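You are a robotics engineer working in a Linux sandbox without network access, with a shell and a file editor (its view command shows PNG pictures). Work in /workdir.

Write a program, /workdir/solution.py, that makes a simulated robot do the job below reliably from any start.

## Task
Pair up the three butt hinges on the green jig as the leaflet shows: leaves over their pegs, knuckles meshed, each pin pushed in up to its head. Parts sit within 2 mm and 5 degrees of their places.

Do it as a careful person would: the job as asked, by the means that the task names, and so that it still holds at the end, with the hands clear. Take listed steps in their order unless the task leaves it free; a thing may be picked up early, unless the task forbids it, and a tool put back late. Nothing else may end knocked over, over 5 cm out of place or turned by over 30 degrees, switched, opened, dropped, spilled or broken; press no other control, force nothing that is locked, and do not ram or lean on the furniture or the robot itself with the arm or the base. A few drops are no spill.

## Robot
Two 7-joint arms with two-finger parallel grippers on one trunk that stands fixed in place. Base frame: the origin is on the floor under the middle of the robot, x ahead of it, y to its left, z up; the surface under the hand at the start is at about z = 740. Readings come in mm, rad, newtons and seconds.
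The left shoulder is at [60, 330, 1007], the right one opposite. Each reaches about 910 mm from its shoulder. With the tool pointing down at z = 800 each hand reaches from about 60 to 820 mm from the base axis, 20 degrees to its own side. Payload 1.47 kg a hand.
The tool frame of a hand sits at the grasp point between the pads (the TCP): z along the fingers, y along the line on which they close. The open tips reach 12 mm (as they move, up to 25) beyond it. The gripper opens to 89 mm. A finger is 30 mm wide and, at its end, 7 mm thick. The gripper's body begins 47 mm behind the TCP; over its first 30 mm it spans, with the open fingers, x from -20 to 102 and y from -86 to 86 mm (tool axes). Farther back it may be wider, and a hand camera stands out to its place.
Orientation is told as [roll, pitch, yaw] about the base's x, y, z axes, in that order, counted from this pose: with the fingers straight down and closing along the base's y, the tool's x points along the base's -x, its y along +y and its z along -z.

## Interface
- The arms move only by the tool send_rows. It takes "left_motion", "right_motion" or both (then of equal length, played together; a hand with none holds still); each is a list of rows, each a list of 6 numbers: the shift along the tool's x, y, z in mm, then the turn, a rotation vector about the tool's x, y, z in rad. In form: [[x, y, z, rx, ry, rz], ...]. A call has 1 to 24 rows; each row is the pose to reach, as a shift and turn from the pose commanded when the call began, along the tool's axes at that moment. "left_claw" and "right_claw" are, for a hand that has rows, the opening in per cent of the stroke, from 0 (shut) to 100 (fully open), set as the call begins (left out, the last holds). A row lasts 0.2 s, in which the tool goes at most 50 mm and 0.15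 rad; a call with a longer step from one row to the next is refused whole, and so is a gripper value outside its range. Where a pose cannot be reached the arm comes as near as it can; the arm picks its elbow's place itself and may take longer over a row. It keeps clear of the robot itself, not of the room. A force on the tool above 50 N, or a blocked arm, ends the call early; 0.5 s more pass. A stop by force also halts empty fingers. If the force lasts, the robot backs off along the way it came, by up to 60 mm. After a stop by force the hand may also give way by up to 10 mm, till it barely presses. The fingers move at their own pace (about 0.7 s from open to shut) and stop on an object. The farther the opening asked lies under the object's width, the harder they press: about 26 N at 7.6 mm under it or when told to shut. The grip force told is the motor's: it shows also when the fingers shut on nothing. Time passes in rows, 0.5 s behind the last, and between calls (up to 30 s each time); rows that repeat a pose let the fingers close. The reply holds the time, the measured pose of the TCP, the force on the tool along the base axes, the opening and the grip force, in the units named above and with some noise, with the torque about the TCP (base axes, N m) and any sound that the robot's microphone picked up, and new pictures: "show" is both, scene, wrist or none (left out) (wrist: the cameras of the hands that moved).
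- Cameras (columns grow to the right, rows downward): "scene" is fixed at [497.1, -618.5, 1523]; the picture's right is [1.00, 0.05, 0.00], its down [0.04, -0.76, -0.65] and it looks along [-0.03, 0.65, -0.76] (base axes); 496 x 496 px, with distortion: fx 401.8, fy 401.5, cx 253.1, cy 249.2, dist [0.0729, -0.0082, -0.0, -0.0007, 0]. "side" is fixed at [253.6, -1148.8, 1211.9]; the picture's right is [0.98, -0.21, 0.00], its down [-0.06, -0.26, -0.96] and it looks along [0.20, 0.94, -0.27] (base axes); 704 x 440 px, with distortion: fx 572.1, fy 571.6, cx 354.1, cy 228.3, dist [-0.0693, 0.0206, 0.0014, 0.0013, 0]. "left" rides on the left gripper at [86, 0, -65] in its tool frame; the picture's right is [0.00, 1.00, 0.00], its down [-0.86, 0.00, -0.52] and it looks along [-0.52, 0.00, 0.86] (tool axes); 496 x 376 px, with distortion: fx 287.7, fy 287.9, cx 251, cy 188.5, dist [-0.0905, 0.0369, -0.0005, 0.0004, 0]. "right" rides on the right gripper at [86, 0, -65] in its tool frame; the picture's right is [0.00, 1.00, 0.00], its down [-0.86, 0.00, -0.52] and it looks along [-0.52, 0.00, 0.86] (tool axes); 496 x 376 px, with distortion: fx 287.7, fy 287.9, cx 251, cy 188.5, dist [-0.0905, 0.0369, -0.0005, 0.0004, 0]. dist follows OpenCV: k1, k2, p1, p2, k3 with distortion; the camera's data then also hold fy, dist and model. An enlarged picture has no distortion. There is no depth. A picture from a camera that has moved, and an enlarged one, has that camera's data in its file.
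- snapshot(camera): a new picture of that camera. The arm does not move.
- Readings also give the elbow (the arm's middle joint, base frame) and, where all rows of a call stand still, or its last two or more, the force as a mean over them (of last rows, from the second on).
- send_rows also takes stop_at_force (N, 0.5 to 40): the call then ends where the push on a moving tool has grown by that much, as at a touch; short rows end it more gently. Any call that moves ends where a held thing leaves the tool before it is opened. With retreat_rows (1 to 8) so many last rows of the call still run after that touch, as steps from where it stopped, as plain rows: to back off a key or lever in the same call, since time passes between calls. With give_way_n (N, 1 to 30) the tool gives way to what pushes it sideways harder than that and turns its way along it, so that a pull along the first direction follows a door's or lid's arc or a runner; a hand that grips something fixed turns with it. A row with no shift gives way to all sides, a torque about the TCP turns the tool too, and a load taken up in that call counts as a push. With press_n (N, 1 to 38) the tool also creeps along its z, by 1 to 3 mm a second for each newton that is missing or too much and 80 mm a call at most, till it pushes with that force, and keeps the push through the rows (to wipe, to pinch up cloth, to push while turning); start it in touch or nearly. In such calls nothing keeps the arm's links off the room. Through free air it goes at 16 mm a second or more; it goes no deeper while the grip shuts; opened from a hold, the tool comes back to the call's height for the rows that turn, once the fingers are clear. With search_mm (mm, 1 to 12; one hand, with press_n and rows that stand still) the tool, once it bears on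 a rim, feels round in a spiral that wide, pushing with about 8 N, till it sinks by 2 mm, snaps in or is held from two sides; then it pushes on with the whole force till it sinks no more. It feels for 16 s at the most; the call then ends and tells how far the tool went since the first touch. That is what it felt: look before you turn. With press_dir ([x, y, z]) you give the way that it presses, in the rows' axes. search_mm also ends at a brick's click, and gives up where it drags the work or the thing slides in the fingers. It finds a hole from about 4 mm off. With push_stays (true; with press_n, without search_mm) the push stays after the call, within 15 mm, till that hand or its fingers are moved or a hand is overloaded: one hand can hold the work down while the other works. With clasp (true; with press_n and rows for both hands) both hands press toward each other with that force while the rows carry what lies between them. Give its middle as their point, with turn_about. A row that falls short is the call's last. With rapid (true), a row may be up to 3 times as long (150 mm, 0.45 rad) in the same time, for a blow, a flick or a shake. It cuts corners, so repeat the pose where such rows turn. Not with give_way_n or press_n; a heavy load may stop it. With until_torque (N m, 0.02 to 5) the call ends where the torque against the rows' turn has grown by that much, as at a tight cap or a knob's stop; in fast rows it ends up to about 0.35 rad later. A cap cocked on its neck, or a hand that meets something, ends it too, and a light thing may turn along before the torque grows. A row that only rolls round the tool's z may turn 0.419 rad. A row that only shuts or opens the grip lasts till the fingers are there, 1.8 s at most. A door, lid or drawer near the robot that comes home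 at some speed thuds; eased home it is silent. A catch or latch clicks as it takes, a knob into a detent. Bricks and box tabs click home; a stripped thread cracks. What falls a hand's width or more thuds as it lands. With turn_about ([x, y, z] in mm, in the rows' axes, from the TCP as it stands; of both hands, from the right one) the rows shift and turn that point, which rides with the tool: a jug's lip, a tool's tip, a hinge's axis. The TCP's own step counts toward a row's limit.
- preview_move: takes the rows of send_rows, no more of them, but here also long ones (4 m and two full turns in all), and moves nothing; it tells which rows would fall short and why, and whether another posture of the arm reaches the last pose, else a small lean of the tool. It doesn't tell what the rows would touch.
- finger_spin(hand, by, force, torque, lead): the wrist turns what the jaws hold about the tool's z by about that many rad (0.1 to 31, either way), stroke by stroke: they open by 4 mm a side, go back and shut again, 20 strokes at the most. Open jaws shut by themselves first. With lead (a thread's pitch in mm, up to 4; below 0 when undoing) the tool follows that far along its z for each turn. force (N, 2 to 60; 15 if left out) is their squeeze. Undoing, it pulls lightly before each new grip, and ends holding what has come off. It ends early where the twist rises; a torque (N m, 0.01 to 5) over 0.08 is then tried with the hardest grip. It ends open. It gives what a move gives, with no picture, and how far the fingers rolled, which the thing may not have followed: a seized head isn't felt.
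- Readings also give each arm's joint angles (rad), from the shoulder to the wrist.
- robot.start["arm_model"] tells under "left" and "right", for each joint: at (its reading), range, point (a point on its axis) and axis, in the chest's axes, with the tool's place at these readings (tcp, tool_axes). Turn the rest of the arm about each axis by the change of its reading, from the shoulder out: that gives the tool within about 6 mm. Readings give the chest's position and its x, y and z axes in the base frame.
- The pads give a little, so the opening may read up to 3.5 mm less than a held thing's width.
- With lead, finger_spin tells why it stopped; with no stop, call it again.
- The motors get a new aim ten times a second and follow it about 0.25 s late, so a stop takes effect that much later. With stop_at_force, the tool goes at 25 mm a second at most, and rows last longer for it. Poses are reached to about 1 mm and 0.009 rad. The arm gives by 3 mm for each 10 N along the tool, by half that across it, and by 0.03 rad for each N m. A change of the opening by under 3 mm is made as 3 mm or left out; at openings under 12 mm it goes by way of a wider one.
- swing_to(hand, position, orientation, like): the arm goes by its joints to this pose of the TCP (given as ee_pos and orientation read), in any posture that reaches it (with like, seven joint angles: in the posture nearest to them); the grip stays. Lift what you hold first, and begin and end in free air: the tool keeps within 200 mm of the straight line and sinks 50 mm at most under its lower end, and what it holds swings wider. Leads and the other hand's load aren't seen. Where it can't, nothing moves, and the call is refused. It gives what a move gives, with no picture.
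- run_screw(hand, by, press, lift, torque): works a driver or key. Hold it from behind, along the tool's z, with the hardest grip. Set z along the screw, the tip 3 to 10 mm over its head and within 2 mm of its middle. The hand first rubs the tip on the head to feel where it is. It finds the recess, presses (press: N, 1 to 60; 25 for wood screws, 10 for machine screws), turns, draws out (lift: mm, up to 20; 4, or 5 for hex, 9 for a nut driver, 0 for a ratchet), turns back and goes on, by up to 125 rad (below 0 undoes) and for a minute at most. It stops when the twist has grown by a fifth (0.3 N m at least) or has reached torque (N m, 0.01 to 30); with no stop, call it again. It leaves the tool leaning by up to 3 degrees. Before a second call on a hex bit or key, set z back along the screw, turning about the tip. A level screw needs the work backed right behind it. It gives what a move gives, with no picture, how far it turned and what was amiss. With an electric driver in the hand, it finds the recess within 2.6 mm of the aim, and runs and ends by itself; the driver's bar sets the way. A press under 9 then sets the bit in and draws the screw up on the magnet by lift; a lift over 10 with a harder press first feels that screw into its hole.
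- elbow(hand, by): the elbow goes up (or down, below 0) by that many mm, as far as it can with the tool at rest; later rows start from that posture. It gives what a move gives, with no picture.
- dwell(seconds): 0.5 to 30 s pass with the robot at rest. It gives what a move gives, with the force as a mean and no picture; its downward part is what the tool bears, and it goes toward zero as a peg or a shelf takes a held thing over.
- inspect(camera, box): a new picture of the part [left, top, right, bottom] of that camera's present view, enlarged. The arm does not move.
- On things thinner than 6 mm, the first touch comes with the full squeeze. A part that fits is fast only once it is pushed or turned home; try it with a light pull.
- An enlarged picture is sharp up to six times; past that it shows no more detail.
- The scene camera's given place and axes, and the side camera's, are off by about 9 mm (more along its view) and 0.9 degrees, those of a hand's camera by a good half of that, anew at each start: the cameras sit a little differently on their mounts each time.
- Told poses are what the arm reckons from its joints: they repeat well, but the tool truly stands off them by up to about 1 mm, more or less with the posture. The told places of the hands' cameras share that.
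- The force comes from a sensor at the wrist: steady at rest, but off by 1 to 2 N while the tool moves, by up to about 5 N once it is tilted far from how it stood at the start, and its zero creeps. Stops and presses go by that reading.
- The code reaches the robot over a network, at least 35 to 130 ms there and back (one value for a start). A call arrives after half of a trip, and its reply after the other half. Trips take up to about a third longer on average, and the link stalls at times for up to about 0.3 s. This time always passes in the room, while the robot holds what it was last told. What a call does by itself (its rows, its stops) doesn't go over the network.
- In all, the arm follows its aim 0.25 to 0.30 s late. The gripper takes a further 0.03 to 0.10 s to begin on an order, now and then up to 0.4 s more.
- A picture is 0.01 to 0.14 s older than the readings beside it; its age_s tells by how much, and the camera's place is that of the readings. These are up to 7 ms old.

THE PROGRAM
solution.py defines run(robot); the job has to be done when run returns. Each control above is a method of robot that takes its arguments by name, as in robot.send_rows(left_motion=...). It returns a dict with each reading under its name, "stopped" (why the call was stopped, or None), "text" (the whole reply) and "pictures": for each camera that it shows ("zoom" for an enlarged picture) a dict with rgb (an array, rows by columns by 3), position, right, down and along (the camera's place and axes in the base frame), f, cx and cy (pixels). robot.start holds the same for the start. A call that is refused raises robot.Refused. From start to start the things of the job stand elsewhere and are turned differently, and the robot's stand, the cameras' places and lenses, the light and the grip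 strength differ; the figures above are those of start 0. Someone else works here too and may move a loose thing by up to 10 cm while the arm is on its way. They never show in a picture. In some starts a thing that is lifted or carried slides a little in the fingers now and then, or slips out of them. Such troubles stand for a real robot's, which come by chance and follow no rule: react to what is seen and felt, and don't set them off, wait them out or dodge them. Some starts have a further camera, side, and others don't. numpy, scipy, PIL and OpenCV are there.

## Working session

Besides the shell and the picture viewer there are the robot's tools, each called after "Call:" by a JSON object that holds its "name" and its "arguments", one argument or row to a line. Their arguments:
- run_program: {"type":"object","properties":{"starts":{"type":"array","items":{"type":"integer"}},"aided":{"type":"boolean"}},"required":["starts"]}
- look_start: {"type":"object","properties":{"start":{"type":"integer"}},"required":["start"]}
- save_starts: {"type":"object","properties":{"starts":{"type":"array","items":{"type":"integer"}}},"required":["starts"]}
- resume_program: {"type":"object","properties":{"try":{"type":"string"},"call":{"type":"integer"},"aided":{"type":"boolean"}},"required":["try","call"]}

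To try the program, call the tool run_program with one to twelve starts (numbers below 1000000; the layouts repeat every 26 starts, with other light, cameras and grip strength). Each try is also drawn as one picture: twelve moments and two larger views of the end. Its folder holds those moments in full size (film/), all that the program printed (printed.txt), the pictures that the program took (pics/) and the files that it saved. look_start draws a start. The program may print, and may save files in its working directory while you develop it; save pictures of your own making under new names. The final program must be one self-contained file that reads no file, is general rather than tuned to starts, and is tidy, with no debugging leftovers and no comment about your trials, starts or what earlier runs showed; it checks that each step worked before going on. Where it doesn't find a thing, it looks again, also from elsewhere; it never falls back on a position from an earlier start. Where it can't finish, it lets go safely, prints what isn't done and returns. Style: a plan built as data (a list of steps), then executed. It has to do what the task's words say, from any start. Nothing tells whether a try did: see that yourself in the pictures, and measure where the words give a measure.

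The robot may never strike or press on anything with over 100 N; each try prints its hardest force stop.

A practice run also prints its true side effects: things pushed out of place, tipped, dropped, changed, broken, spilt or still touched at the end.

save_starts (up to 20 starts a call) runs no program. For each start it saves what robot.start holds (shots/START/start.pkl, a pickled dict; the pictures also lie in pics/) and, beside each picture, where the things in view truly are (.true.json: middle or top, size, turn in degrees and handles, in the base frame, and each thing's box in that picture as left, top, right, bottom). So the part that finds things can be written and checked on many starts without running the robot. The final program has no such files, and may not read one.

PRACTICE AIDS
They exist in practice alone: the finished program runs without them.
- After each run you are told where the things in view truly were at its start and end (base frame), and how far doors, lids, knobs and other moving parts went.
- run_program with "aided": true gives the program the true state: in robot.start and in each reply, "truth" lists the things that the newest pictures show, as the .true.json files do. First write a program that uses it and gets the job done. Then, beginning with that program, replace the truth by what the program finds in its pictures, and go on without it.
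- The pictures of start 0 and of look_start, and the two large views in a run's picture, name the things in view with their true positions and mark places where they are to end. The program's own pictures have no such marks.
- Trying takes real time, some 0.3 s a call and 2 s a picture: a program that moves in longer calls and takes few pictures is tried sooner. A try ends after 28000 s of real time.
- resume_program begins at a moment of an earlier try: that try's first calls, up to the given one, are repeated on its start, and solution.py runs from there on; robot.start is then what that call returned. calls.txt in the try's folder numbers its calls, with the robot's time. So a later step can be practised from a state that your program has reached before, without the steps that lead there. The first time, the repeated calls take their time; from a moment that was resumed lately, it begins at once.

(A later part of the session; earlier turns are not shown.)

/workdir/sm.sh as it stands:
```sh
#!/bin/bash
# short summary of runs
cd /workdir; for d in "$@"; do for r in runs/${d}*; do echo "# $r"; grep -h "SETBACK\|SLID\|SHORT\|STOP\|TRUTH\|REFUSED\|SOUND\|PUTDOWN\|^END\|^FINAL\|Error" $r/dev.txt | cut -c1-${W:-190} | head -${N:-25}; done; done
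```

```bash
cd /workdir; cat src/g_job.py
```

```text
# ---------------------------------------------------------------- the job

CARRY_Z = 802.0         # a carried part's underside passes over everything at this height
CLEAR_Z = 880.0         # and the empty tool at this one
NUDGES = ((0, 0), (0.8, 0), (-0.8, 0), (0, 0.8), (0, -0.8))


@dataclass
class Load:
    part: Part
    grip: Grip
    pose: np.ndarray    # of the part, in the tool's frame


class Job:
    """The actions of the job. One arm works at a time while the other keeps out of its way."""

    def __init__(self, robot):
        self.arms = {1: Arm(robot, "left", 1), -1: Arm(robot, "right", -1)}
        self.bench = Bench()
        self.arm = None
        self.load = None
        self.surveys = 0

    # -- getting about

    def use(self, side):
        if self.arm is not self.arms[side]:
            self.park(self.arms[-side])
            self.arm = self.arms[side]

    def use_near(self, spot, side):
        """Take the arm of this side, unless the spot is too far off for it."""
        mine, other = (self.arms[one].range_to(spot) for one in (side, -side))
        self.use(side if mine < max(835, other) else -side)

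    def rise(self, arm):
        if arm.pose[2, 3] < CLEAR_Z - 2:
            arm.move(drawn_up(arm.pose, CLEAR_Z - arm.pose[2, 3]), step=12, settle=0)

    def park(self, arm):
        self.rise(arm)
        arm.swing(shift(400, np.clip(arm.jig[1, 3] + arm.side * 340, -430, 430), 1060) @ leaning(0.3))

    def travel(self, pose, gap=STROKE):
        """Bring the empty hand to a pose above the things."""
        self.rise(self.arm)
        if not (self.arm.swing(lifted(pose, max(0, CLEAR_Z - pose[2, 3]))) and self.arm.move(pose, gap=gap)):
            raise Setback("the hand does not get there")

    def look_at(self, spot, distance):
        self.travel(self.arm.looking_at(np.array([spot[0], min(spot[1], self.bench.wall - 145), 765]), distance))
        return self.arm.look()

    # -- getting to know the bench

    def find_jig(self):
        x, y = ((520, 230), (600, 170), (450, 300))[self.surveys % 3]
        self.surveys += 1
        found = []
        for arm in self.arms.values():
            arm.swing(shift(x, arm.side * y, 1090) @ leaning(0.54))
            view = arm.look()
            arm.wood = wood_colour(view)
            found.append(match_jig(view, arm.wood))
        score, jig = max(found, key=lambda match: match[0])
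        if score < 0.25:
            raise Setback("the jig is not to be seen")
        for arm in self.arms.values():
            arm.jig = jig

    def calibrate(self, side):
        """Find how the camera sits on the hand, from three pictures of the jig and the fingers."""
        self.use(side)
        arm, views = self.arm, []
        for yaw, lean, distance, aside, gap in ((0, 0.85, 290, 0, STROKE), (0.3, 0.6, 230, 60, STROKE),
                                                (-0.6, 0.7, 240, 40, 45)):
            self.travel(arm.looking_at(apply(arm.jig, (50, side * aside, 30)), distance, lean, side * yaw), gap)
            views.append(arm.look())
            if len(views) == 1:
                arm.jig = match_jig(views[0], arm.wood)[1]
        mount, jig = Unknown(arm.mount, 5, 0.012), Unknown(arm.jig, (15, 15, 0.5), (0.001, 0.001, 0.05))
        slips = [Unknown(np.eye(4), 0.6, 0.002) for _ in views]
        jigs = [Sighting(view, JIG, lambda view=view, slip=slip: inv(view.told @ slip.pose @ mount.pose) @ jig.pose)
                for view, slip in zip(views, slips)]
        hands = [Sighting(view, view.hand, lambda: inv(CAMERA @ mount.pose), sought=False) for view in views]
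        fit(jigs + hands, [mount, jig], (20, 16, 12, 10, 8, 6, 4, 3))
        for hand in hands[1:]:
            hand.sought = True
        fit(jigs + hands, [mount, jig] + slips, (4, 3, 2, 2))
        arm.mount, arm.jig = mount.pose, jig.pose
        if min(seen.support for seen in jigs) < 0.55:
            raise Setback("the jig is not clearly seen")

    def take_stock(self, side):
        """Note roughly where the parts of one side lie, and on the left where the wall stands."""
        self.use(side)
        self.travel(shift(520, np.clip(self.arm.jig[1, 3] + side * 260, -330, 330), 1070) @ leaning(0.54))
        view = self.arm.look()
        if side > 0:
            self.bench.wall = wall_beside(view, self.arm.wood, self.arm.jig)
        for part in PARTS:
            if (part.side > 0) == (side > 0):
                score, self.bench.lies[part] = match_part([view], self.arm.wood, part, part.racked)[0]
                if score > 0.2:
                    self.bench.racks[part] = self.bench.lies[part]

    # -- finding a loose part

    def screens(self, view):
        """What may hide a part in a picture."""
        return [view.sight_hand()] + [view.sight(model, lambda pose=pose: pose, sought=False)
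                                      for model, pose in self.bench.fixtures(self.arm.jig)]

    def matches(self, part, views, rest, count, cells):
        found = match_part(views, self.arm.wood, part, rest, count, cells, self.bench.mates(self.arm.jig, part))
        return [pose for score, pose in found if score > 0.25 and on_bench(part.middle(pose))]

    def ways_to_lie(self, part, views):
        """Lists of poses at which the part may lie in some pictures, each with whether it would lie level."""
        for rest in (part.racked, part.flat):
            yield self.matches(part, views, rest, 2, 300), True
        seat = self.arm.jig @ part.seat
        if not part.is_pin and norm((self.bench.lies[part] - seat)[:3, 3]) < 40:
            yield [seat, lifted(seat, PEG_HEIGHT)], False
        for height in (6, 16, 28, 42):
            found = self.matches(part, views, lifted(part.flat, height), 2, 300)
            yield [pose @ tilt for pose in found for tilt in part.tilts], False

    def recognise(self, part, views):
        """(quality, pose) of what looks most like the part in two pictures."""
        screens, best = [screen for view in views for screen in self.screens(view)], (0.0, None)
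        for guesses, level in self.ways_to_lie(part, views):
            for guess in guesses:
                lie = Unknown(guess, (4, 4, 1 if level else 6), (0.005, 0.005, 0.06) if level else 0.15)
                seen = [view.sight(part.model, lambda: lie.pose) for view in views]
                fit(seen + screens, [lie], (5, 4, 3, 2, 2) if level else (8, 6, 5, 4, 3, 2, 2))
                quality = np.mean([one.support * min(1, 0.25 + one.shown) for one in seen]) + 0.04 * level
                if quality > best[0] and self.bench.apart(part.model, lie.pose, self.bench.fixtures(self.arm.jig)) > -2:
                    best = quality, upright(lie.pose) if part.is_pin else lie.pose
            if best[0] > 0.8:
                break
        return best

    def examine(self, part, guess):
        """Look at a place from either side of the part's length; its pose if it is there, else None."""
        for _ in range(2):
            spot, across = part.middle(guess), turn(z=heading(guess))[:3, 1]
            self.use_near(spot, part.side or -1)
            spot[1] = min(spot[1], self.bench.wall - 180)
            quality, pose = self.recognise(part, [self.look_at(spot + aside * across, 230) for aside in (35, -35)])
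            if quality < 0.4 or (norm((part.middle(pose) - part.middle(guess))[:2]) < 50 and abs(across @ pose[:3, 0]) < 0.6):
                break
            guess = pose
        return pose if quality > 0.6 else None

    def guesses(self, part):
        """Where the part was last, then what looks like it round there, then anywhere on the bench."""
        yield self.bench.lies[part]
        last = part.middle(self.bench.lies[part])[:2]
        lookouts = np.array(list(product((450, 660), self.arm.jig[1, 3] + np.array([-400, -130, 130, 400]))))
        for spot in [last] + sorted(lookouts, key=lambda spot: norm(spot - last)):
            self.use_near(spot, part.side or -1)
            yield from self.matches(part, [self.look_at(spot, 330)], lifted(part.flat, 14), 3, 560)

    def find(self, part):
        tried = []
        for guess in self.guesses(part):
            if all(norm((part.middle(guess) - spot)[:2]) > 20 for spot in tried[1:]):
                tried.append(part.middle(guess))
                if (pose := self.examine(part, guess)) is not None:
                    self.bench.lies[part] = lifted(pose, max(0, BENCH_Z - underside(part.model, pose)))
                    return
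        raise Setback("it is not to be seen")

    # -- handling a part

    def load_pose(self):
        return self.arm.pose @ self.load.pose

    def carry(self, *poses, **options):
        """Move the held part through poses of its own. Tells whether it got there."""
        arrived = self.arm.move(*[pose @ inv(self.load.pose) for pose in poses], **options)
        self.feel_load()
        return arrived

    def feel_load(self):
        load = self.load
        self.bench.lies[load.part] = self.load_pose()
        if self.arm.gap < load.grip.width - 5 or "left the tool" in (self.arm.stopped or ""):
            self.load = None
            self.arm.set_gap(load.grip.width + load.grip.spare)
            raise Setback("it slipped out of the fingers")

    def at_height(self, pose, height):
        """A pose of the held part, raised or lowered until its underside is at this height."""
        return lifted(pose, height - underside(self.load.part.model, pose))

    def carry_over(self, pose):
        """Bring the held part over a pose of its own: low over the things, or high up if it has to turn far."""
        far = norm(six(inv(self.load_pose()) @ pose)[3:]) > 1.1
        height = CLEAR_Z if far else CARRY_Z
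        self.carry(self.at_height(self.load_pose(), height), step=15, settle=0)
        corners = np.vstack([apply(self.load.pose, self.load.part.model.corners), hand_model(round(self.arm.gap)).corners])
        arrived = self.arm.cross(self.at_height(pose, height) @ inv(self.load.pose), corners, height - CARRY_Z + 4)
        self.feel_load()
        if not arrived or (far and not self.carry(self.at_height(pose, CARRY_Z), step=15)):
            raise Setback("the hand does not get there with it")

    def grasp(self, part, grip):
        """Take hold of a part whose pose is known, after a closer look at it."""
        arm, lie = self.arm, self.bench.lies[part]
        pose = lie @ grip.pose
        self.travel(drawn_up(pose, max(45, CLEAR_Z - pose[2, 3])), grip.width + grip.spare)
        if not arm.move(drawn_up(pose, 22), step=15):
            raise Setback("the hand does not get there")
        view, closer = arm.look(), Unknown(lie, (2, 2, 1.2), (0.01, 0.01, 0.03))
        seen = view.sight(part.model, lambda: closer.pose)
        fit([seen] + self.screens(view), [closer], (6, 4, 3, 2, 2))
        if seen.support < 0.45:
            raise Setback("it is not where it was")
        lie = self.bench.lies[part] = closer.pose
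        if not arm.move(lie @ grip.pose, step=3, force=5) and norm((arm.pose - lie @ grip.pose)[:3, 3]) > 2:
            self.bench.failed.append(pose)
            raise Setback("the fingers met something")
        held = inv(arm.pose) @ lie
        arm.set_gap(0)
        if abs(arm.gap - grip.width) > 3:
            arm.set_gap(grip.width + grip.spare)
            self.bench.failed.append(pose)
            raise Setback("the fingers missed it")
        self.load = Load(part, grip, held)

    def release(self, backward=False):
        arm = self.arm
        arm.set_gap(arm.gap + self.load.grip.spare + 1)
        self.load = None
        arm.move(arm.pose @ shift(z=-35) if backward else drawn_up(arm.pose, 18), step=6, settle=0)

    def pick_up(self, part):
        """Lift a part that was just found; the grip is a fitting one unless there is no such."""
        bench, sides = self.bench, (self.arm.side, -self.arm.side)
        for choice, side in product((bench.fitting_grip, bench.righting_grip, bench.any_grip), sides):
            if grip := choice(self.arms[side], part):
                self.use(side)
                self.grasp(part, grip)
                self.carry(lifted(self.load_pose(), 10), step=4, settle=0)
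                return choice == bench.fitting_grip
        raise Setback("there is no room to grip it")

    def set_down(self, pose):
        """Lower the held part to a pose, or until it touches something, and let it go."""
        self.carry(lifted(pose, -1), step=2, force=4)
        self.release(backward=True)

    def put_down(self):
        """Lay the held part on a clear place of the bench."""
        pose = self.bench.clear_place(self.arm, self.load.part, self.load.grip)
        self.carry_over(pose)
        self.carry(lifted(pose, 20), step=15, settle=0)
        self.set_down(pose)

    def fetch(self, part):
        """Have the part in a fitting grip, by way of the bench if need be; false if it turns out to be in place."""
        for _ in range(5):
            if self.load:
                self.put_down()
            self.find(part)
            if part not in self.bench.handled and abs(self.bench.lies[part][2, 3] - part.racked[2, 3]) < 3:
                self.bench.racks[part] = self.bench.lies[part]
            self.bench.handled.add(part)
            if in_place(part, six(inv(self.arm.jig @ part.seat) @ self.bench.lies[part])):
                return False
            if self.pick_up(part):
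                return True
        raise Setback("there is no grip that would put it in place")

    # -- working at the jig

    def sight_jig(self, arm, view, without=None):
        """The jig's pose as an unknown, and the sightings of it and of the parts in place that tell it."""
        jig = Unknown(arm.jig, (1.5, 1.5, 1.0), (0.002, 0.002, 0.005))
        return jig, [view.sight_hand(), view.sight(JIG, lambda: jig.pose)] + [
            view.sight(part.model, lambda part=part: jig.pose @ part.seat)
            for part in PARTS if part in self.bench.seated and part != without]

    def measure_load(self, helper):
        """See how the part sits in the fingers, where it may have slid, and where the jig is from here."""
        arm, load, view = self.arm, self.load, self.arm.look()
        jig, around = self.sight_jig(arm, view)
        jigs, cameras = [jig], [(view, load.part.model, lambda: view.from_tool)]
        if helper:
            beside = helper.look_closer()
            same_jig, more = self.sight_jig(helper, beside)
            jigs.append(same_jig)
            cameras.append((beside, load.part.centre_line,
                            lambda: inv(beside.camera) @ same_jig.pose @ inv(jig.pose) @ arm.pose))
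            around += more + [Sighting(beside, model, cameras[1][2], sought=False) for model in (view.hand, PALM)]

        def sight_load(hold, sought=True):
            return [Sighting(one, model, lambda tool=tool: tool() @ hold.pose, sought) for one, model, tool in cameras]

        fit(around + sight_load(load, sought=False), jigs)
        hands, best = [one for one in around if not one.sought], (0.42, None)
        for slide in (0, -5, 5):
            hold = Unknown(load.pose @ shift(x=slide), (3, 1, 2), (0.03, 0.06, 0.02))
            seen = sight_load(hold)
            fit(seen + hands, [hold])
            if (support := np.mean([one.support for one in seen])) > best[0] + 0.03:
                best = support, hold
        if (hold := best[1]) is None:
            raise Setback("it is not clearly seen in the fingers")
        fit(around + sight_load(hold), jigs + [hold], (3, 2))
        arm.jig = jig.pose
        load.pose = inv(arm.pose) @ upright(arm.pose @ hold.pose) if load.part.is_pin else hold.pose

    def line_up(self, offset, helper=None):
        """Bring the held part to an offset from its seat, by sight."""
        place = self.load.part.seat @ offset
        for attempt in range(5):
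            self.measure_load(helper)
            error = six(inv(self.arm.jig @ place) @ self.load_pose())
            if norm(error[:3]) < 2 and norm(error[3:]) < 0.025:
                return
            self.carry(self.arm.jig @ place, step=10, settle=3)
        raise Setback("it does not line up")

    def off_seat(self):
        return six(inv(self.arm.jig @ self.load.part.seat) @ self.load_pose())

    def lower_leaf(self, part):
        self.carry_over(self.arm.jig @ part.seat)
        for x, y in NUDGES:
            self.line_up(shift(z=15))
            seat = self.arm.jig @ part.seat @ shift(x, y)
            self.carry(lifted(seat, 13), lifted(seat, self.bench.release_height(part)), step=1.2, force=6)
            if self.off_seat()[2] < 5.5:
                return
            self.carry(lifted(self.load_pose(), 15 - self.off_seat()[2]), step=3)
        raise Setback("it does not go over its pegs")

    def enter_pin(self, part):
        """Slide the held pin into the knuckles as far as it goes lightly, lined up with the other hand's camera too."""
        helper, length = self.arms[-self.arm.side], part.hinge.length
        start = shift(-length - 12, 0, 0.5)
        self.carry_over(self.arm.jig @ part.seat @ start)
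        helper.swing(helper.looking_at(apply(helper.jig @ part.seat, (-30, 0, 5)), 300, -0.25, helper.side * math.pi / 2))
        try:
            for y, z in NUDGES:
                self.line_up(start, helper)
                seat = self.arm.jig @ part.seat @ shift(0, 1.5 * y, 0.5 + 1.5 * z)
                if self.carry(seat @ shift(x=-length - 2), seat @ shift(x=9 - length), step=1.5, force=5, settle=0):
                    self.carry(self.arm.jig @ part.seat @ shift(-LEFT_OUT, 0, 0.5), step=3, force=5, settle=0)
                if self.off_seat()[0] > -0.65 * length:
                    return
                self.carry(self.load_pose() @ shift(x=-12 - length - self.off_seat()[0]), step=4)
            raise Setback("it does not enter the knuckles")
        finally:
            self.park(helper)

    def push_home(self, part, out):
        """Push a pin that stands `out` from its seat with the shut fingers, until its head bears on the knuckle."""
        arm, seat = self.arm, self.arm.jig @ part.seat
        behind = seat @ shift(x=-out - 7)
        nose = self.bench.choose(arm, part, map(nose_on_head, (0.45, 0.6, 0.75, 0.3, 0.15)), [behind, seat])
        if not nose:
            raise Setback("there is no room behind it")
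        self.travel(drawn_up(behind @ nose.pose, 45), 0)
        if not arm.move(behind @ nose.pose, step=5, force=5):
            raise Setback("the hand does not get behind it")
        if arm.move(seat @ shift(x=-max(3, out / 8)) @ nose.pose, step=4, force=14, settle=0):
            arm.move(seat @ shift(x=3) @ nose.pose, step=1.5, force=7)
        arm.move(shift(x=-8) @ arm.pose, step=4, settle=0)

    def seat_offset(self, view, part):
        """How far a part is off its seat in a picture, or None if it is not seen there."""
        jig, around = self.sight_jig(self.arm, view, without=part)
        fit(around + [view.sight(part.model, lambda: jig.pose @ part.seat, sought=False)], [jig])
        self.arm.jig = jig.pose
        for one in around:
            one.sought = False
        if not part.is_pin:
            lies, radii, best = [Unknown(part.seat, 2, 0.03)], (8, 6, 4, 3, 2, 2), (0.58, None)
        elif (reach := sticking_out(view, part, jig.pose @ part.seat)) > 8:
            lies = [Unknown(part.seat @ shift(x=HEAD_LENGTH - reach + x), (2, 0.4, 0.4), 0.004) for x in (-1, 0, 1, 2)]
            radii, best = (3, 2, 2), (0.25, None)
        else:
            return None
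        for lie in lies:
            seen = view.sight(part.model, lambda: jig.pose @ lie.pose)
            fit(around + [seen], [lie], radii)
            if seen.support > best[0]:
                best = seen.support, six(inv(part.seat) @ lie.pose)
        return best[1]

    def look_at_station(self, hinge):
        spot = hinge.length / 2 - 20, hinge.station, 0
        self.use_near(apply(self.arm.jig, spot), self.arm.side)
        return self.look_at(apply(self.arm.jig, spot), 200)

    def check(self, view, parts):
        """Parts that a picture does not show in their places count as loose."""
        for part in parts:
            offset = self.seat_offset(view, part)
            if offset is None or not in_place(part, offset):
                self.bench.seated.discard(part)
                raise Setback(f"the {part} is not in its place")
            self.bench.seated.add(part)
            self.bench.lies[part] = self.arm.jig @ part.seat

    def lay_leaf(self, part):
        if self.fetch(part):
            self.lower_leaf(part)
            self.release()
        beside = [leaf for leaf in part.hinge.leaves if leaf in self.bench.seated and leaf != part]
        self.check(self.look_at_station(part.hinge), beside + [part])

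    def in_bore(self, part):
        """How far a pin that was left in the knuckles stands out from its seat; None if it is not there."""
        x, y, z = six(inv(self.arm.jig @ part.seat) @ self.bench.lies[part])[:3]
        if self.load or not (x > -part.hinge.length and math.hypot(y, z) < 5):
            return None
        view = self.look_at_station(part.hinge)
        self.check(view, part.hinge.leaves)
        offset = self.seat_offset(view, part)
        return None if offset is None else max(0, -offset[0])

    def insert_pin(self, part):
        if (out := self.in_bore(part)) is None:
            if self.fetch(part):
                self.enter_pin(part)
                self.release()
            if (out := self.in_bore(part)) is None:
                raise Setback("it is not in the knuckles")
        self.push_home(part, out)
        self.inspect(part.hinge)

    def inspect(self, hinge):
        self.check(self.look_at_station(hinge), hinge.leaves + (Part(hinge, 0),))

    def let_go(self):
        """Put down whatever is held and take both hands away."""
        for way in (self.put_down, lambda: self.set_down(self.at_height(self.load_pose(), BENCH_Z))):
            if self.load:
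                with suppress(Setback, self.arm.robot.Refused):
                    way()
        if self.arm:
            self.park(self.arm)


def on_bench(spot):
    return 270 < spot[0] < 880 and spot[1] > -720


def in_place(part, offset):
    """Whether, by its offset from the seat, a pin is in up to its head or a leaf is down over both its pegs."""
    if part.is_pin:
        return offset[0] > -1.2 and norm(offset[:3]) < 2.5 and norm(offset[4:]) < 0.06
    moves = apply(frame(offset[:3], offset[3:]), part.model.corners) - part.model.corners
    return norm(moves[:, :2], axis=1).max() < 2.2 and -5 < moves[:, 2].min() and moves[:, 2].max() < PEG_HEIGHT / 2
```

```bash
cd /workdir; cat src/h_plan.py src/z_dev.py src/z_drop.py src/z_resume.py res.py; cat ed.py
```

```text
# ---------------------------------------------------------------- the plan

@dataclass(frozen=True)
class Step:
    title: str
    action: callable
    subjects: tuple = ()
    part: Part = None       # the step counts as done only while this part stays in place
    tries: int = 3


def hinge_steps(hinge):
    pin = Part(hinge, 0)
    return ([Step(f"lay the {leaf} over its pegs", Job.lay_leaf, (leaf,), leaf, 8) for leaf in hinge.leaves]
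            + [Step(f"push the {pin} in up to its head", Job.insert_pin, (pin,), pin, 8)])


PLAN = ([Step("find the jig", Job.find_jig),
         Step("calibrate the right camera", Job.calibrate, (-1,)),
         Step("look over the parts on the right", Job.take_stock, (-1,)),
         Step("calibrate the left camera", Job.calibrate, (1,)),
         Step("look over the parts on the left", Job.take_stock, (1,))]
        + [step for hinge in HINGES for step in hinge_steps(hinge)]
        + [Step(f"inspect the {hinge.finish} hinge", Job.inspect, (hinge,)) for hinge in HINGES[:-1]])


def run(robot):
    job, done, tries = Job(robot), set(), Counter()

    def open_steps():
        return [step for step in PLAN if not (step.part in job.bench.seated if step.part else step in done)]

    while (steps := open_steps()) and tries[steps[0]] < steps[0].tries:
        step = steps[0]
        tries[step] += 1
        try:
            step.action(job, *step.subjects)
            done.add(step)
        except (Setback, robot.Refused) as setback:
            print(f"Could not {step.title}: {setback}.")
    job.let_go()
    print("Not done: " + "; ".join(step.title for step in steps) if steps else "All three hinges are paired up.")


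# ======== development logging
import pickle, traceback, sys, os, time
np.set_printoptions(precision=2,suppress=True,linewidth=200)
LOG=open('dev.txt','w'); N=[0]; CALL=[0]; TRUTH={}; PICS=[]; LAST={}; JOB=[None]; PEND=[]; JOINTS=[]
def log(*a): print(*a,file=LOG,flush=True)
def fmt(v): return '['+' '.join(f'{x:.1f}' for x in v[:3])+'|'+' '.join(f'{1000*x:.0f}' for x in v[3:])+']'
def pfmt(p): return '('+' '.join(f'{x:.0f}' for x in p[:3,3])+f' h{math.degrees(heading(p)):.0f} p{math.degrees(math.asin(p[2,0])):.0f} r{math.degrees(math.atan2(p[2,1],p[2,2])):.0f})'
def caller(skip=('carry','travel','look_at','carry_over')):
    f=sys._getframe(2)
    while f and (not isinstance(f.f_locals.get('self'),Job) or f.f_code.co_name in skip or f.f_code.co_name.startswith('<')): f=f.f_back
    return f.f_code.co_name if f else '?'
def draw(sightings,scale=2):
    ims={}
    for s in sightings:
        if not s.sought: continue
        im=ims.setdefault(id(s.view),cv2.resize(s.view.image[...,::-1].astype('uint8'),None,fx=scale,fy=scale,interpolation=cv2.INTER_CUBIC))
        keep=s.support,s.shown; r=s.measure(sightings,2); s.support,s.shown=keep
        if not r: continue
        for q,o in zip(s.view.pixels(apply(s.place(),s.model.points[r[0]])),r[2]):
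            x,y=np.round((q+.5)*scale-.5).astype(int); im[y:y+2,x:x+2]=(0,255,0) if abs(o)<.9 else (0,0,255)
    return list(ims.values())
_fit=fit
def fit(sightings,unknowns,*a,**k):
    r=_fit(sightings,unknowns,*a,**k); N[0]+=1; c=caller()
    sup=' '.join(f'{s.support:.2f}/{s.shown:.1f}' for s in sightings if s.sought and s.shown>.02)
    if c=='measure_load' and not a:
        if unknowns[0].spread[0]==3: PEND.append(np.mean([s.support for s in sightings if s.sought]))
        return r
    if c=='seat_offset' and unknowns[0].spread[0]==1.5: return r
    log(f'   f{N[0]}',c,' '.join(fmt(u.offset) for u in unknowns[:3]),pfmt(unknowns[0].pose) if c=='recognise' else '','sup',sup)
    cv2.imwrite(f'f{N[0]:03d}.jpg',np.hstack([i[:740] for i in draw(sightings)[-2:]]) if c=='measure_load' else draw(sightings)[-1])
    return r
_move=Arm.move
def move(self,*p,**k):
    r=_move(self,*p,**k); e=six(inv(p[-1])@self.pose); e[:3]=(self.pose-p[-1])[:3,3]
    if k.get('force') or not r: log(f'   c{CALL[0]}',caller(),self.name[0],self.pose[:3,3].round(1),'err',fmt(e),'F',LAST['r'][self.name+'_force'],'gap',self.gap,(self.stopped or '')[:90], '' if r else 'SHORT')
    if not r and not self.stopped: log('   TEXT',' | '.join(l for l in LAST['r']['text'].split('\n') if not l.startswith(('left_','right_','chest','time')))[:200],LAST['r'][self.name+'_joint angles'])
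    return r
Arm.move=move
_cross=Arm.cross
def cross(self,pose,corners,room):
    like=self.kinematics.posture(pose); q=self.angles
    r=_cross(self,pose,corners,room)
    log(f'   c{CALL[0]} CROSS',self.name[0],'dip',like is not None and round(self.kinematics.dip(q,like,corners)),q[[2,4,5]],'->',self.angles[[2,4,5]],'like',like is not None and like[[2,4,5]],'err',fmt(six(inv(pose)@self.pose)),r)
    return r
Arm.cross=cross
def wrap(cls,name,before=None,after=None):
    f=getattr(cls,name)
    def g(self,*a,**k):
        if before: before(self,*a,**k)
        r=f(self,*a,**k)
        if after: after(r,self,*a,**k)
        return r
    setattr(cls,name,g)
def tname(p): return str(p).replace('pin','button-head pin')
def terr(part,pose):
    t=TRUTH.get(tname(part))
    return '' if t is None or pose is None else f"truth-est {(np.array(t['centre'])-part.middle(pose)).round(1)} yaw {(t['yaw']+(-90 if part.side>0 else 90)-math.degrees(heading(pose))+180)%360-180:.0f} tilt {t['tilt']}"
wrap(Arm,'set_gap',after=lambda r,s,g: log(f'   c{CALL[0]} gap',s.gap,'F',LAST['r'][s.name+'_force'],s.stopped or ''))
wrap(Job,'recognise',after=lambda r,s,part,views: log(f'  RECOG c{CALL[0]} {part} q {r[0]:.2f}',r[1] is not None and pfmt(r[1]),terr(part,r[1])))
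def _ml0(s,h): PEND.clear(); LAST['hold']=s.load.pose
def _ml(r,s,h):
    d=six(inv(LAST['hold'])@s.load.pose)
    log(f'  HELD c{CALL[0]}',fmt(d),'sups',' '.join(f'{100*x:.0f}' for x in PEND),terr(s.load.part,s.load_pose()),'SLID' if norm(d[:3])>3 or norm(d[4:])>.04 else '')
wrap(Job,'measure_load',_ml0,_ml)
wrap(Job,'seat_offset',None,lambda r,s,v,part,*a: log(f'  SEAT c{CALL[0]} {part}',r is not None and fmt(r),terr(part,s.arm.jig@part.seat)))
def gfmt(T): return f'yaw {math.atan2(T[0,1],-T[1,1]):.2f} lean {math.atan2(T[2,0],-T[2,2]):.2f} roll {-math.asin(T[2,1]):.2f}'
for _n in ('fitting_grip','righting_grip','any_grip'):
    wrap(Bench,_n,after=lambda r,s,arm,part,_n=_n: log('  GRIP',arm.name,_n,r and (f'{gfmt(s.lies[part]@r.pose)} width {r.width:.0f} spare {r.spare} ease {s.ease(arm,s.lies[part]@r.pose):.2f}')))
wrap(Bench,'clear_place',after=lambda r,s,arm,part,grip: log('  PUTDOWN at',pfmt(r),gfmt(r@grip.pose)))
def _step(step):
    def act(job,*a):
        JOB[0]=job; log('==',step.title,'call',CALL[0],'t',LAST.get('r',{}).get('time_s'))
        try: step.action(job,*a)
        except Exception as e:
            log('SETBACK',f'c{CALL[0]}',step.title,':',type(e).__name__,e); raise
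        if step.action is Job.take_stock:
            log('  wall',job.bench.wall,'jig',pfmt(job.arm.jig),'d',job.bench.wall-job.arm.jig[1,3])
            for p,l in job.bench.lies.items():
                if (p.side>0)==(a[0]>0): log('  STOCK',p,p in job.bench.racks,terr(p,l))
    return Step(step.title,act,step.subjects,step.part,step.tries)
PLAN=[_step(s) for s in PLAN]
class Spy:
    def __init__(s,r): s._r=r; s.start=r.start; s.Refused=r.Refused
    def __getattr__(s,n):
        f=getattr(s._r,n)
        def g(**k):
            try: r=f(**k)
            except s.Refused as e:
                log('   REFUSED',n,str(e)[:200]); raise
            CALL[0]+=1
            if 'time_s' in r and 'left_force' in r: LAST['r']=r
            if 'left_joint angles' in r: JOINTS.append((CALL[0],n,caller(()),r['left_joint angles'],r['right_joint angles'],r['left_elbow'],r['right_elbow'],r['left_ee_pos'],r['right_ee_pos'],r.get('stopped')))
            job=JOB[0]; held=tname(job.load.part) if job and job.load else None
            for t in r.get('truth') or []:
                key=t['name']+('L' if t['name']=='parts board' and t['centre'][1]>0 else ''); o=TRUTH.get(key); TRUTH[key]=t
                if o and key!=held and any(w in key for w in ('leaf','pin','board')) and (norm(np.subtract(o['centre'],t['centre']))>3.5 or abs((o['yaw']-t['yaw']+180)%360-180)>3):
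                    log('   TRUTH c%d'%CALL[0],key,o['centre'],o['yaw'],'->',t['centre'],t['yaw'],'tilt',t['tilt'])
            if held in TRUTH and caller(())!='release' and 'left_force' in r and r.get('truth') and any(t['name']==held for t in r['truth']):
                a=job.arm; P=frame(r[a.name+'_ee_pos']); P[:3,:3]=Rotation.from_euler('xyz',r[a.name+'_orientation']).as_matrix()@TOOL_AT_ZERO
                t=TRUTH[held]; c=apply(inv(P),t['centre']); o=LAST.get('inhand')
                if o and o[0] is job.load and norm(c-o[1])>2.6: log('   SLIDE c%d'%CALL[0],caller(()),held,(P[:3,:3]@(c-o[1])).round(1),'tilt',o[2],'->',t['tilt'],'at',t['centre'],'gap',r[a.name+'_finger_gap'])
                LAST['inhand']=job.load,c,t['tilt']
            if r.get('stopped') and 'force' not in r['stopped'] and 'push' not in r['stopped']: log('   STOP c%d'%CALL[0],n,r['stopped'][:150])
            snd=[l for l in r.get('text','').split('\n') if 'sound' in l.lower() or 'heard' in l.lower()]
            if snd: log('   SOUND',snd)
            if n in('snapshot','inspect'):
                a=job and job.arms[1 if k['camera']=='left' else -1]
                PICS.append(dict(call=CALL[0],who=caller(),pic=r['pictures'].get('zoom') or r['pictures'][k['camera']],truth=r.get('truth'),side=a.side,gap=a.gap,mount=a.mount,wood=a.wood,jig=a.jig,pose=a.pose,
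                    seated=[PARTS.index(p) for p in job.bench.seated],lies={PARTS.index(p):l for p,l in job.bench.lies.items()},load=job.load and (PARTS.index(job.load.part),job.load.pose)))
            return r
        return g
_run=run
def run(robot):
    t0=time.process_time()
    try: _run(Spy(robot))
    except Exception: log(traceback.format_exc()); print('EXC',traceback.format_exc()[-300:])
    log('END calls',CALL[0],'t',LAST['r']['time_s'],'cpu',round(time.process_time()-t0))
    job=JOB[0]
    if TRUTH: log('FINAL',' '.join(f"{norm(np.array(TRUTH[tname(p)]['centre'])-p.middle(job.arm.jig@p.seat)):.1f}" for p in PARTS if tname(p) in TRUTH))
    pickle.dump((JOINTS,robot.start['arm_model'],robot.start['chest position'],job.bench.wall),open('joints.pkl','wb'))
    pickle.dump(PICS,open('pics.pkl','wb'))

# ======== development: deliberate drops
RNG=[None]; TRIED=set(); PHASE={}
P_DROP=0.8
def phase_for(job):
    if RNG[0] is None: RNG[0]=np.random.default_rng(int(abs(job.arm.robot.start['left_ee_pos'][0]*10+SEED)))
    part=job.load.part
    if part not in TRIED:
        TRIED.add(part)
        if RNG[0].random()<P_DROP: PHASE[part]=RNG[0].choice(PHASES)
    return PHASE.get(part)
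def drop(job):
    part=job.load.part; log('SETBACK INJECT',PHASE.pop(part),part,'at',part.middle(job.load_pose()).round())
    job.arm.set_gap(job.load.grip.width+14); job.arm.set_gap(0); job.feel_load()
    log('SETBACK INJECT still held')
_co=Job.carry_over
def carry_over(job,pose):
    ph=phase_for(job)
    if ph=='mid':
        a=job.at_height(job.load_pose(),CARRY_Z); d=six(inv(a)@job.at_height(pose,CARRY_Z))*RNG[0].uniform(0.15,0.95)
        _co(job,a@frame(d[:3],d[3:])); drop(job)
    _co(job,pose)
    if ph=='over': drop(job)
Job.carry_over=carry_over
_lu=Job.line_up
def line_up(job,*a):
    _lu(job,*a)
    if phase_for(job)=='lined': drop(job)
Job.line_up=line_up
SEED=2; PHASES=['mid']*6+['over','lined']

# ======== development: resume with the state of an earlier try
def resumed(job):
    for s in (1,-1):
        a=job.arms[s]; a.mount,a.wood,a.jig=(np.array(x) for x in STATE['arms'][s])
    job.bench.wall=STATE['wall']; job.bench.seated={PARTS[i] for i in STATE['seated']}
    job.bench.lies={PARTS[i]:np.array(l) for i,l in STATE['lies'].items()}
    job.bench.racks={PARTS[i]:np.array(l) for i,l in STATE['racks'].items()}
    job.bench.handled=set(job.bench.seated)|{PARTS[STATE['part']]}
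    job.arm=job.arms[STATE['side']]; job.arm.look()
PLAN=[_step(Step('resume',resumed))]+[s for s in PLAN if s.part is PARTS[STATE['part']] or s.part==PARTS[STATE['part']]]
# usage: res.py run call part  -> builds solution.py to resume that try at that call
from off import *
import sys,os
run,c,part=sys.argv[1],int(sys.argv[2]),int(sys.argv[3]); P=load(run)
nxt=next(p for p in P if p['call']>c); before=[p for p in P if p['call']<=nxt['call']]
arms={s:[next(p for p in reversed(before) if p['side']==s)[k].round(6).tolist() for k in ('mount','wood','jig')] for s in (1,-1)}
first=next(p for p in P if len(p['lies'])==9)
wall=pickle.load(open(f'runs/{run}/joints.pkl','rb'))[3]
racks={}
for i in range(9):
    racks[i]=first['lies'][i]
    for p in before:
        if p['who']=='grasp' and i in p['lies'] and norm((p['lies'][i]-first['lies'][i])[:3,3])<15 and norm(p['pose'][:2,3]-p['lies'][i][:2,3])<60: racks[i]=p['lies'][i]; break
S=dict(arms=arms,wall=float(wall),seated=nxt['seated'],lies={i:l.round(6).tolist() for i,l in nxt['lies'].items()},racks={i:l.round(6).tolist() for i,l in racks.items()},part=part,side=[p for p in P if p['call']<=c][-1]['side'])
open('src/z_state.py','w').write(f'\nSTATE={S!r}\n'); os.system('./mk.sh src/z_dev.py src/z_state.py src/z_resume.py')
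def sub(path, old, new):
    s=open('src/'+path).read(); assert s.count(old)==1, (path, s.count(old), old); open('src/'+path,'w').write(s.replace(old,new))
```

```bash
cd /workdir; N=60 W=170 ./sm.sh 035_start2 035_start4
```

```text
# runs/035_start2
SETBACK INJECT mid steel three-knuckle leaf at [584.  86. 807.]
   SLIDE c46 lower_leaf steel three-knuckle leaf [ -4.4  -4.8 -34. ] tilt 1 -> 14 at [581.0, 82.0, 774.0] gap 58.8
SETBACK c48 lay the steel three-knuckle leaf over its pegs : Setback it slipped out of the fingers
SETBACK INJECT mid steel two-knuckle leaf at [644.  24. 808.]
   SLIDE c92 lower_leaf steel two-knuckle leaf [-34.   14.9 -45. ] tilt 2 -> 40 at [610.0, 40.0, 763.0] gap 58.4
SETBACK c94 lay the steel two-knuckle leaf over its pegs : Setback it slipped out of the fingers
SETBACK c114 lay the steel two-knuckle leaf over its pegs : Setback it is not where it was
SETBACK c134 lay the steel two-knuckle leaf over its pegs : Setback it is not where it was
   TRUTH c147 steel two-knuckle leaf [610.0, 40.0, 763.0] -107.0 -> [611.0, 40.0, 768.0] -114.0 tilt 54
  PUTDOWN at (408 -48 770 h-92 p-44 r-79) yaw 1.73 lean 1.15 roll -0.00
   SLIDE c172 carry steel two-knuckle leaf [  0.2 -53.2 -37.2] tilt 1 -> 103 at [665.0, 18.0, 771.0] gap 0.0
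   STOP c172 send_rows stopped in row 8 (right hand): the held thing left the tool; the commanded pose is now the measured one
   c172 lower_leaf r [651.5  70.1 831.3] err [-0.0 0.1 0.7|4 -6 -4] F [1.1, 0.1, 0.6] gap 0.0 stopped in row 8 (right hand): the held thing left the tool; the commanded p
SETBACK c173 lay the steel two-knuckle leaf over its pegs : Setback it slipped out of the fingers
   c257 guesses r [346.9 375.1 965.2] err [6.4 -14.1 -6.1|-1 -23 2] F [1.9, 0.4, 1.8] gap 88.8  SHORT
SETBACK c257 lay the steel two-knuckle leaf over its pegs : Setback the hand does not get there
   REFUSED swing_to it found no way there; nothing moved
   c258 examine r [447.5 260.1 938.4] err [-151.7 153.9 53.6|-69 120 -81] F [2.7, 7.3, 0.0] gap 88.8 stopped in row 7 (left hand): the force on the tool passed its limit 
SETBACK c258 lay the steel two-knuckle leaf over its pegs : Setback the hand does not get there
   c341 guesses r [342.7 376.  972.8] err [2.2 -13.2 1.5|-0 -11 1] F [2.8, 0.9, 1.6] gap 88.8  SHORT
SETBACK c341 lay the steel two-knuckle leaf over its pegs : Setback the hand does not get there
   c424 guesses r [349.  375.1 966.1] err [8.5 -14.1 -5.2|-1 -10 -4] F [2.2, 0.7, 1.3] gap 88.8  SHORT
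SETBACK c424 lay the steel two-knuckle leaf over its pegs : Setback the hand does not get there
END calls 425 t 836.2 cpu 324
FINAL 1.0 53.8 360.1 268.2 406.1 313.4 276.4 180.1 268.5
# runs/035_start4
SETBACK INJECT mid steel three-knuckle leaf at [629.  43. 808.]
   SLIDE c46 lower_leaf steel three-knuckle leaf [-13.    4.8 -45.1] tilt 0 -> 21 at [617.0, 48.0, 763.0] gap 58.8
SETBACK c48 lay the steel three-knuckle leaf over its pegs : Setback it slipped out of the fingers
SETBACK INJECT lined steel two-knuckle leaf at [714.  21. 796.]
   SLIDE c95 lower_leaf steel two-knuckle leaf [  0.   0. -15.] tilt 0 -> 0 at [714.0, 22.0, 780.0] gap 58.5
SETBACK c97 lay the steel two-knuckle leaf over its pegs : Setback it slipped out of the fingers
SETBACK INJECT mid steel pin at [620. -57. 809.]
   SLIDE c124 enter_pin steel button-head pin [  2.    4.1 -45.9] tilt 12 -> 25 at [621.0, -53.0, 763.0] gap 26.8
SETBACK c126 push the steel pin in up to its head : Setback it slipped out of the fingers
   TRUTH c163 steel button-head pin [697.0, 38.0, 780.0] -90.0 -> [705.0, 38.0, 780.0] -90.0 tilt 11
SETBACK INJECT mid brass three-knuckle leaf at [693. -31. 808.]
   SLIDE c187 lower_leaf brass three-knuckle leaf [  0.3  26.8 -38.5] tilt 0 -> 120 at [693.0, -2.0, 770.0] gap 55.5
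SETBACK c189 lay the brass three-knuckle leaf over its pegs : Setback it slipped out of the fingers
   TRUTH c261 brass two-knuckle leaf [446.0, -314.0, 768.0] -95.0 -> [447.0, -314.0, 778.0] -95.0 tilt 0
   TRUTH c262 brass two-knuckle leaf [447.0, -314.0, 778.0] -95.0 -> [446.0, -313.0, 886.0] -95.0 tilt 0
   SLIDE c262 carry brass three-knuckle leaf [   0.2    0.2 -107.3] tilt 120 -> 120 at [693.0, -2.0, 770.0] gap 41.2
   TRUTH c263 brass two-knuckle leaf [446.0, -313.0, 886.0] -95.0 -> [691.0, -45.0, 885.0] 90.0 tilt 0
   SLIDE c263 carry_over brass three-knuckle leaf [216.7 378.7  -3.1] tilt 120 -> 120 at [693.0, -2.0, 770.0] gap 41.2
   TRUTH c264 brass two-knuckle leaf [691.0, -45.0, 885.0] 90.0 -> [691.0, -45.0, 809.0] 90.0 tilt 1
   SLIDE c264 carry brass three-knuckle leaf [ 1.4 -0.7 76.9] tilt 120 -> 120 at [693.0, -2.0, 770.0] gap 41.2
   TRUTH c266 brass two-knuckle leaf [691.0, -45.0, 809.0] 90.0 -> [690.0, -45.0, 795.0] 90.0 tilt 2
   SLIDE c266 carry brass three-knuckle leaf [-0.2 -1.  12.3] tilt 120 -> 120 at [693.0, -2.0, 770.0] gap 41.2
   TRUTH c268 brass two-knuckle leaf [690.0, -45.0, 795.0] 90.0 -> [691.0, -46.0, 785.0] 90.0 tilt 6
   SLIDE c268 carry brass three-knuckle leaf [-0.7  0.2 11.2] tilt 120 -> 120 at [693.0, -2.0, 770.0] gap 41.2
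SETBACK c274 lay the brass three-knuckle leaf over its pegs : Setback the brass three-knuckle leaf is not in its place
   TRUTH c289 brass two-knuckle leaf [691.0, -48.0, 784.0] 88.0 -> [691.0, -48.0, 794.0] 88.0 tilt 11
  PUTDOWN at (380 15 753 h0 p1 r168) yaw -0.01 lean -0.00 roll -0.00
   TRUTH c290 brass two-knuckle leaf [691.0, -48.0, 794.0] 88.0 -> [690.0, -47.0, 893.0] 88.0 tilt 11
   SLIDE c290 carry brass three-knuckle leaf [  0.4  -0.1 -98.7] tilt 120 -> 120 at [693.0, -2.0, 770.0] gap 39.5
   TRUTH c291 brass two-knuckle leaf [690.0, -47.0, 893.0] 88.0 -> [399.0, 3.0, 896.0] -92.0 tilt 24
   SLIDE c291 carry_over brass three-knuckle leaf [298.   69.3 -17.6] tilt 120 -> 120 at [693.0, -2.0, 770.0] gap 39.5
   TRUTH c292 brass two-knuckle leaf [399.0, 3.0, 896.0] -92.0 -> [398.0, 2.0, 817.0] -92.0 tilt 24
   SLIDE c292 carry brass three-knuckle leaf [ 0.2 -0.1 78.7] tilt 120 -> 120 at [693.0, -2.0, 770.0] gap 39.5
   TRUTH c293 brass two-knuckle leaf [398.0, 2.0, 817.0] -92.0 -> [398.0, 2.0, 776.0] -93.0 tilt 24
   SLIDE c293 carry brass three-knuckle leaf [ 0.6  3.2 42.7] tilt 120 -> 120 at [693.0, -2.0, 770.0] gap 39.5
   TRUTH c294 brass two-knuckle leaf [398.0, 2.0, 776.0] -93.0 -> [399.0, 2.0, 756.0] -92.0 tilt 24
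   SLIDE c294 carry brass three-knuckle leaf [-0.7 -2.5 21.8] tilt 120 -> 120 at [693.0, -2.0, 770.0] gap 39.5
   TRUTH c295 brass two-knuckle leaf [399.0, 2.0, 756.0] -92.0 -> [400.0, 1.0, 746.0] -89.0 tilt 0
   TRUTH c310 brass two-knuckle leaf [400.0, 0.0, 746.0] -90.0 -> [399.0, 1.0, 755.0] -90.0 tilt 0
   TRUTH c311 brass two-knuckle leaf [399.0, 1.0, 755.0] -90.0 -> [400.0, 0.0, 886.0] -90.0 tilt 0
   SLIDE c311 carry brass three-knuckle leaf [  -0.9    1.  -131.2] tilt 120 -> 120 at [693.0, -2.0, 770.0] gap 41.2
   TRUTH c312 brass two-knuckle leaf [400.0, 0.0, 886.0] -90.0 -> [726.0, -46.0, 886.0] 89.0 tilt 0
   SLIDE c312 carry_over brass three-knuckle leaf [260.1  38.7   0.2] tilt 120 -> 120 at [693.0, -2.0, 770.0] gap 41.2
   TRUTH c313 brass two-knuckle leaf [726.0, -46.0, 886.0] 89.0 -> [726.0, -46.0, 809.0] 88.0 tilt 0
   SLIDE c313 carry brass three-knuckle leaf [-0.4 -0.  76.9] tilt 120 -> 120 at [693.0, -2.0, 770.0] gap 41.2
   TRUTH c315 brass two-knuckle leaf [726.0, -46.0, 809.0] 88.0 -> [726.0, -45.0, 795.0] 90.0 tilt 1
   SLIDE c315 carry brass three-knuckle leaf [ 0.7  0.4 13.8] tilt 120 -> 120 at [693.0, -2.0, 770.0] gap 41.2
   TRUTH c317 brass two-knuckle leaf [726.0, -45.0, 795.0] 90.0 -> [726.0, -45.0, 785.0] 91.0 tilt 6
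   SLIDE c317 carry brass three-knuckle leaf [ 0.6  0.2 12.8] tilt 120 -> 120 at [693.0, -2.0, 770.0] gap 41.2
SETBACK c323 lay the brass three-knuckle leaf over its pegs : Setback the brass three-knuckle leaf is not in its place
SETBACK c422 lay the brass three-knuckle leaf over its pegs : Setback it is not where it was
SETBACK c519 lay the brass three-knuckle leaf over its pegs : Setback it is not to be seen
SETBACK c606 lay the brass three-knuckle leaf over its pegs : Setback it is not where it was
SETBACK c663 lay the brass three-knuckle leaf over its pegs : Setback it is not where it was
SETBACK c695 lay the brass three-knuckle leaf over its pegs : Setback it is not where it was
END calls 697 t 1416.3 cpu 596
FINAL 1.0 1.0 1.0 47.6 34.4 272.1 316.7 242.4 221.1
```

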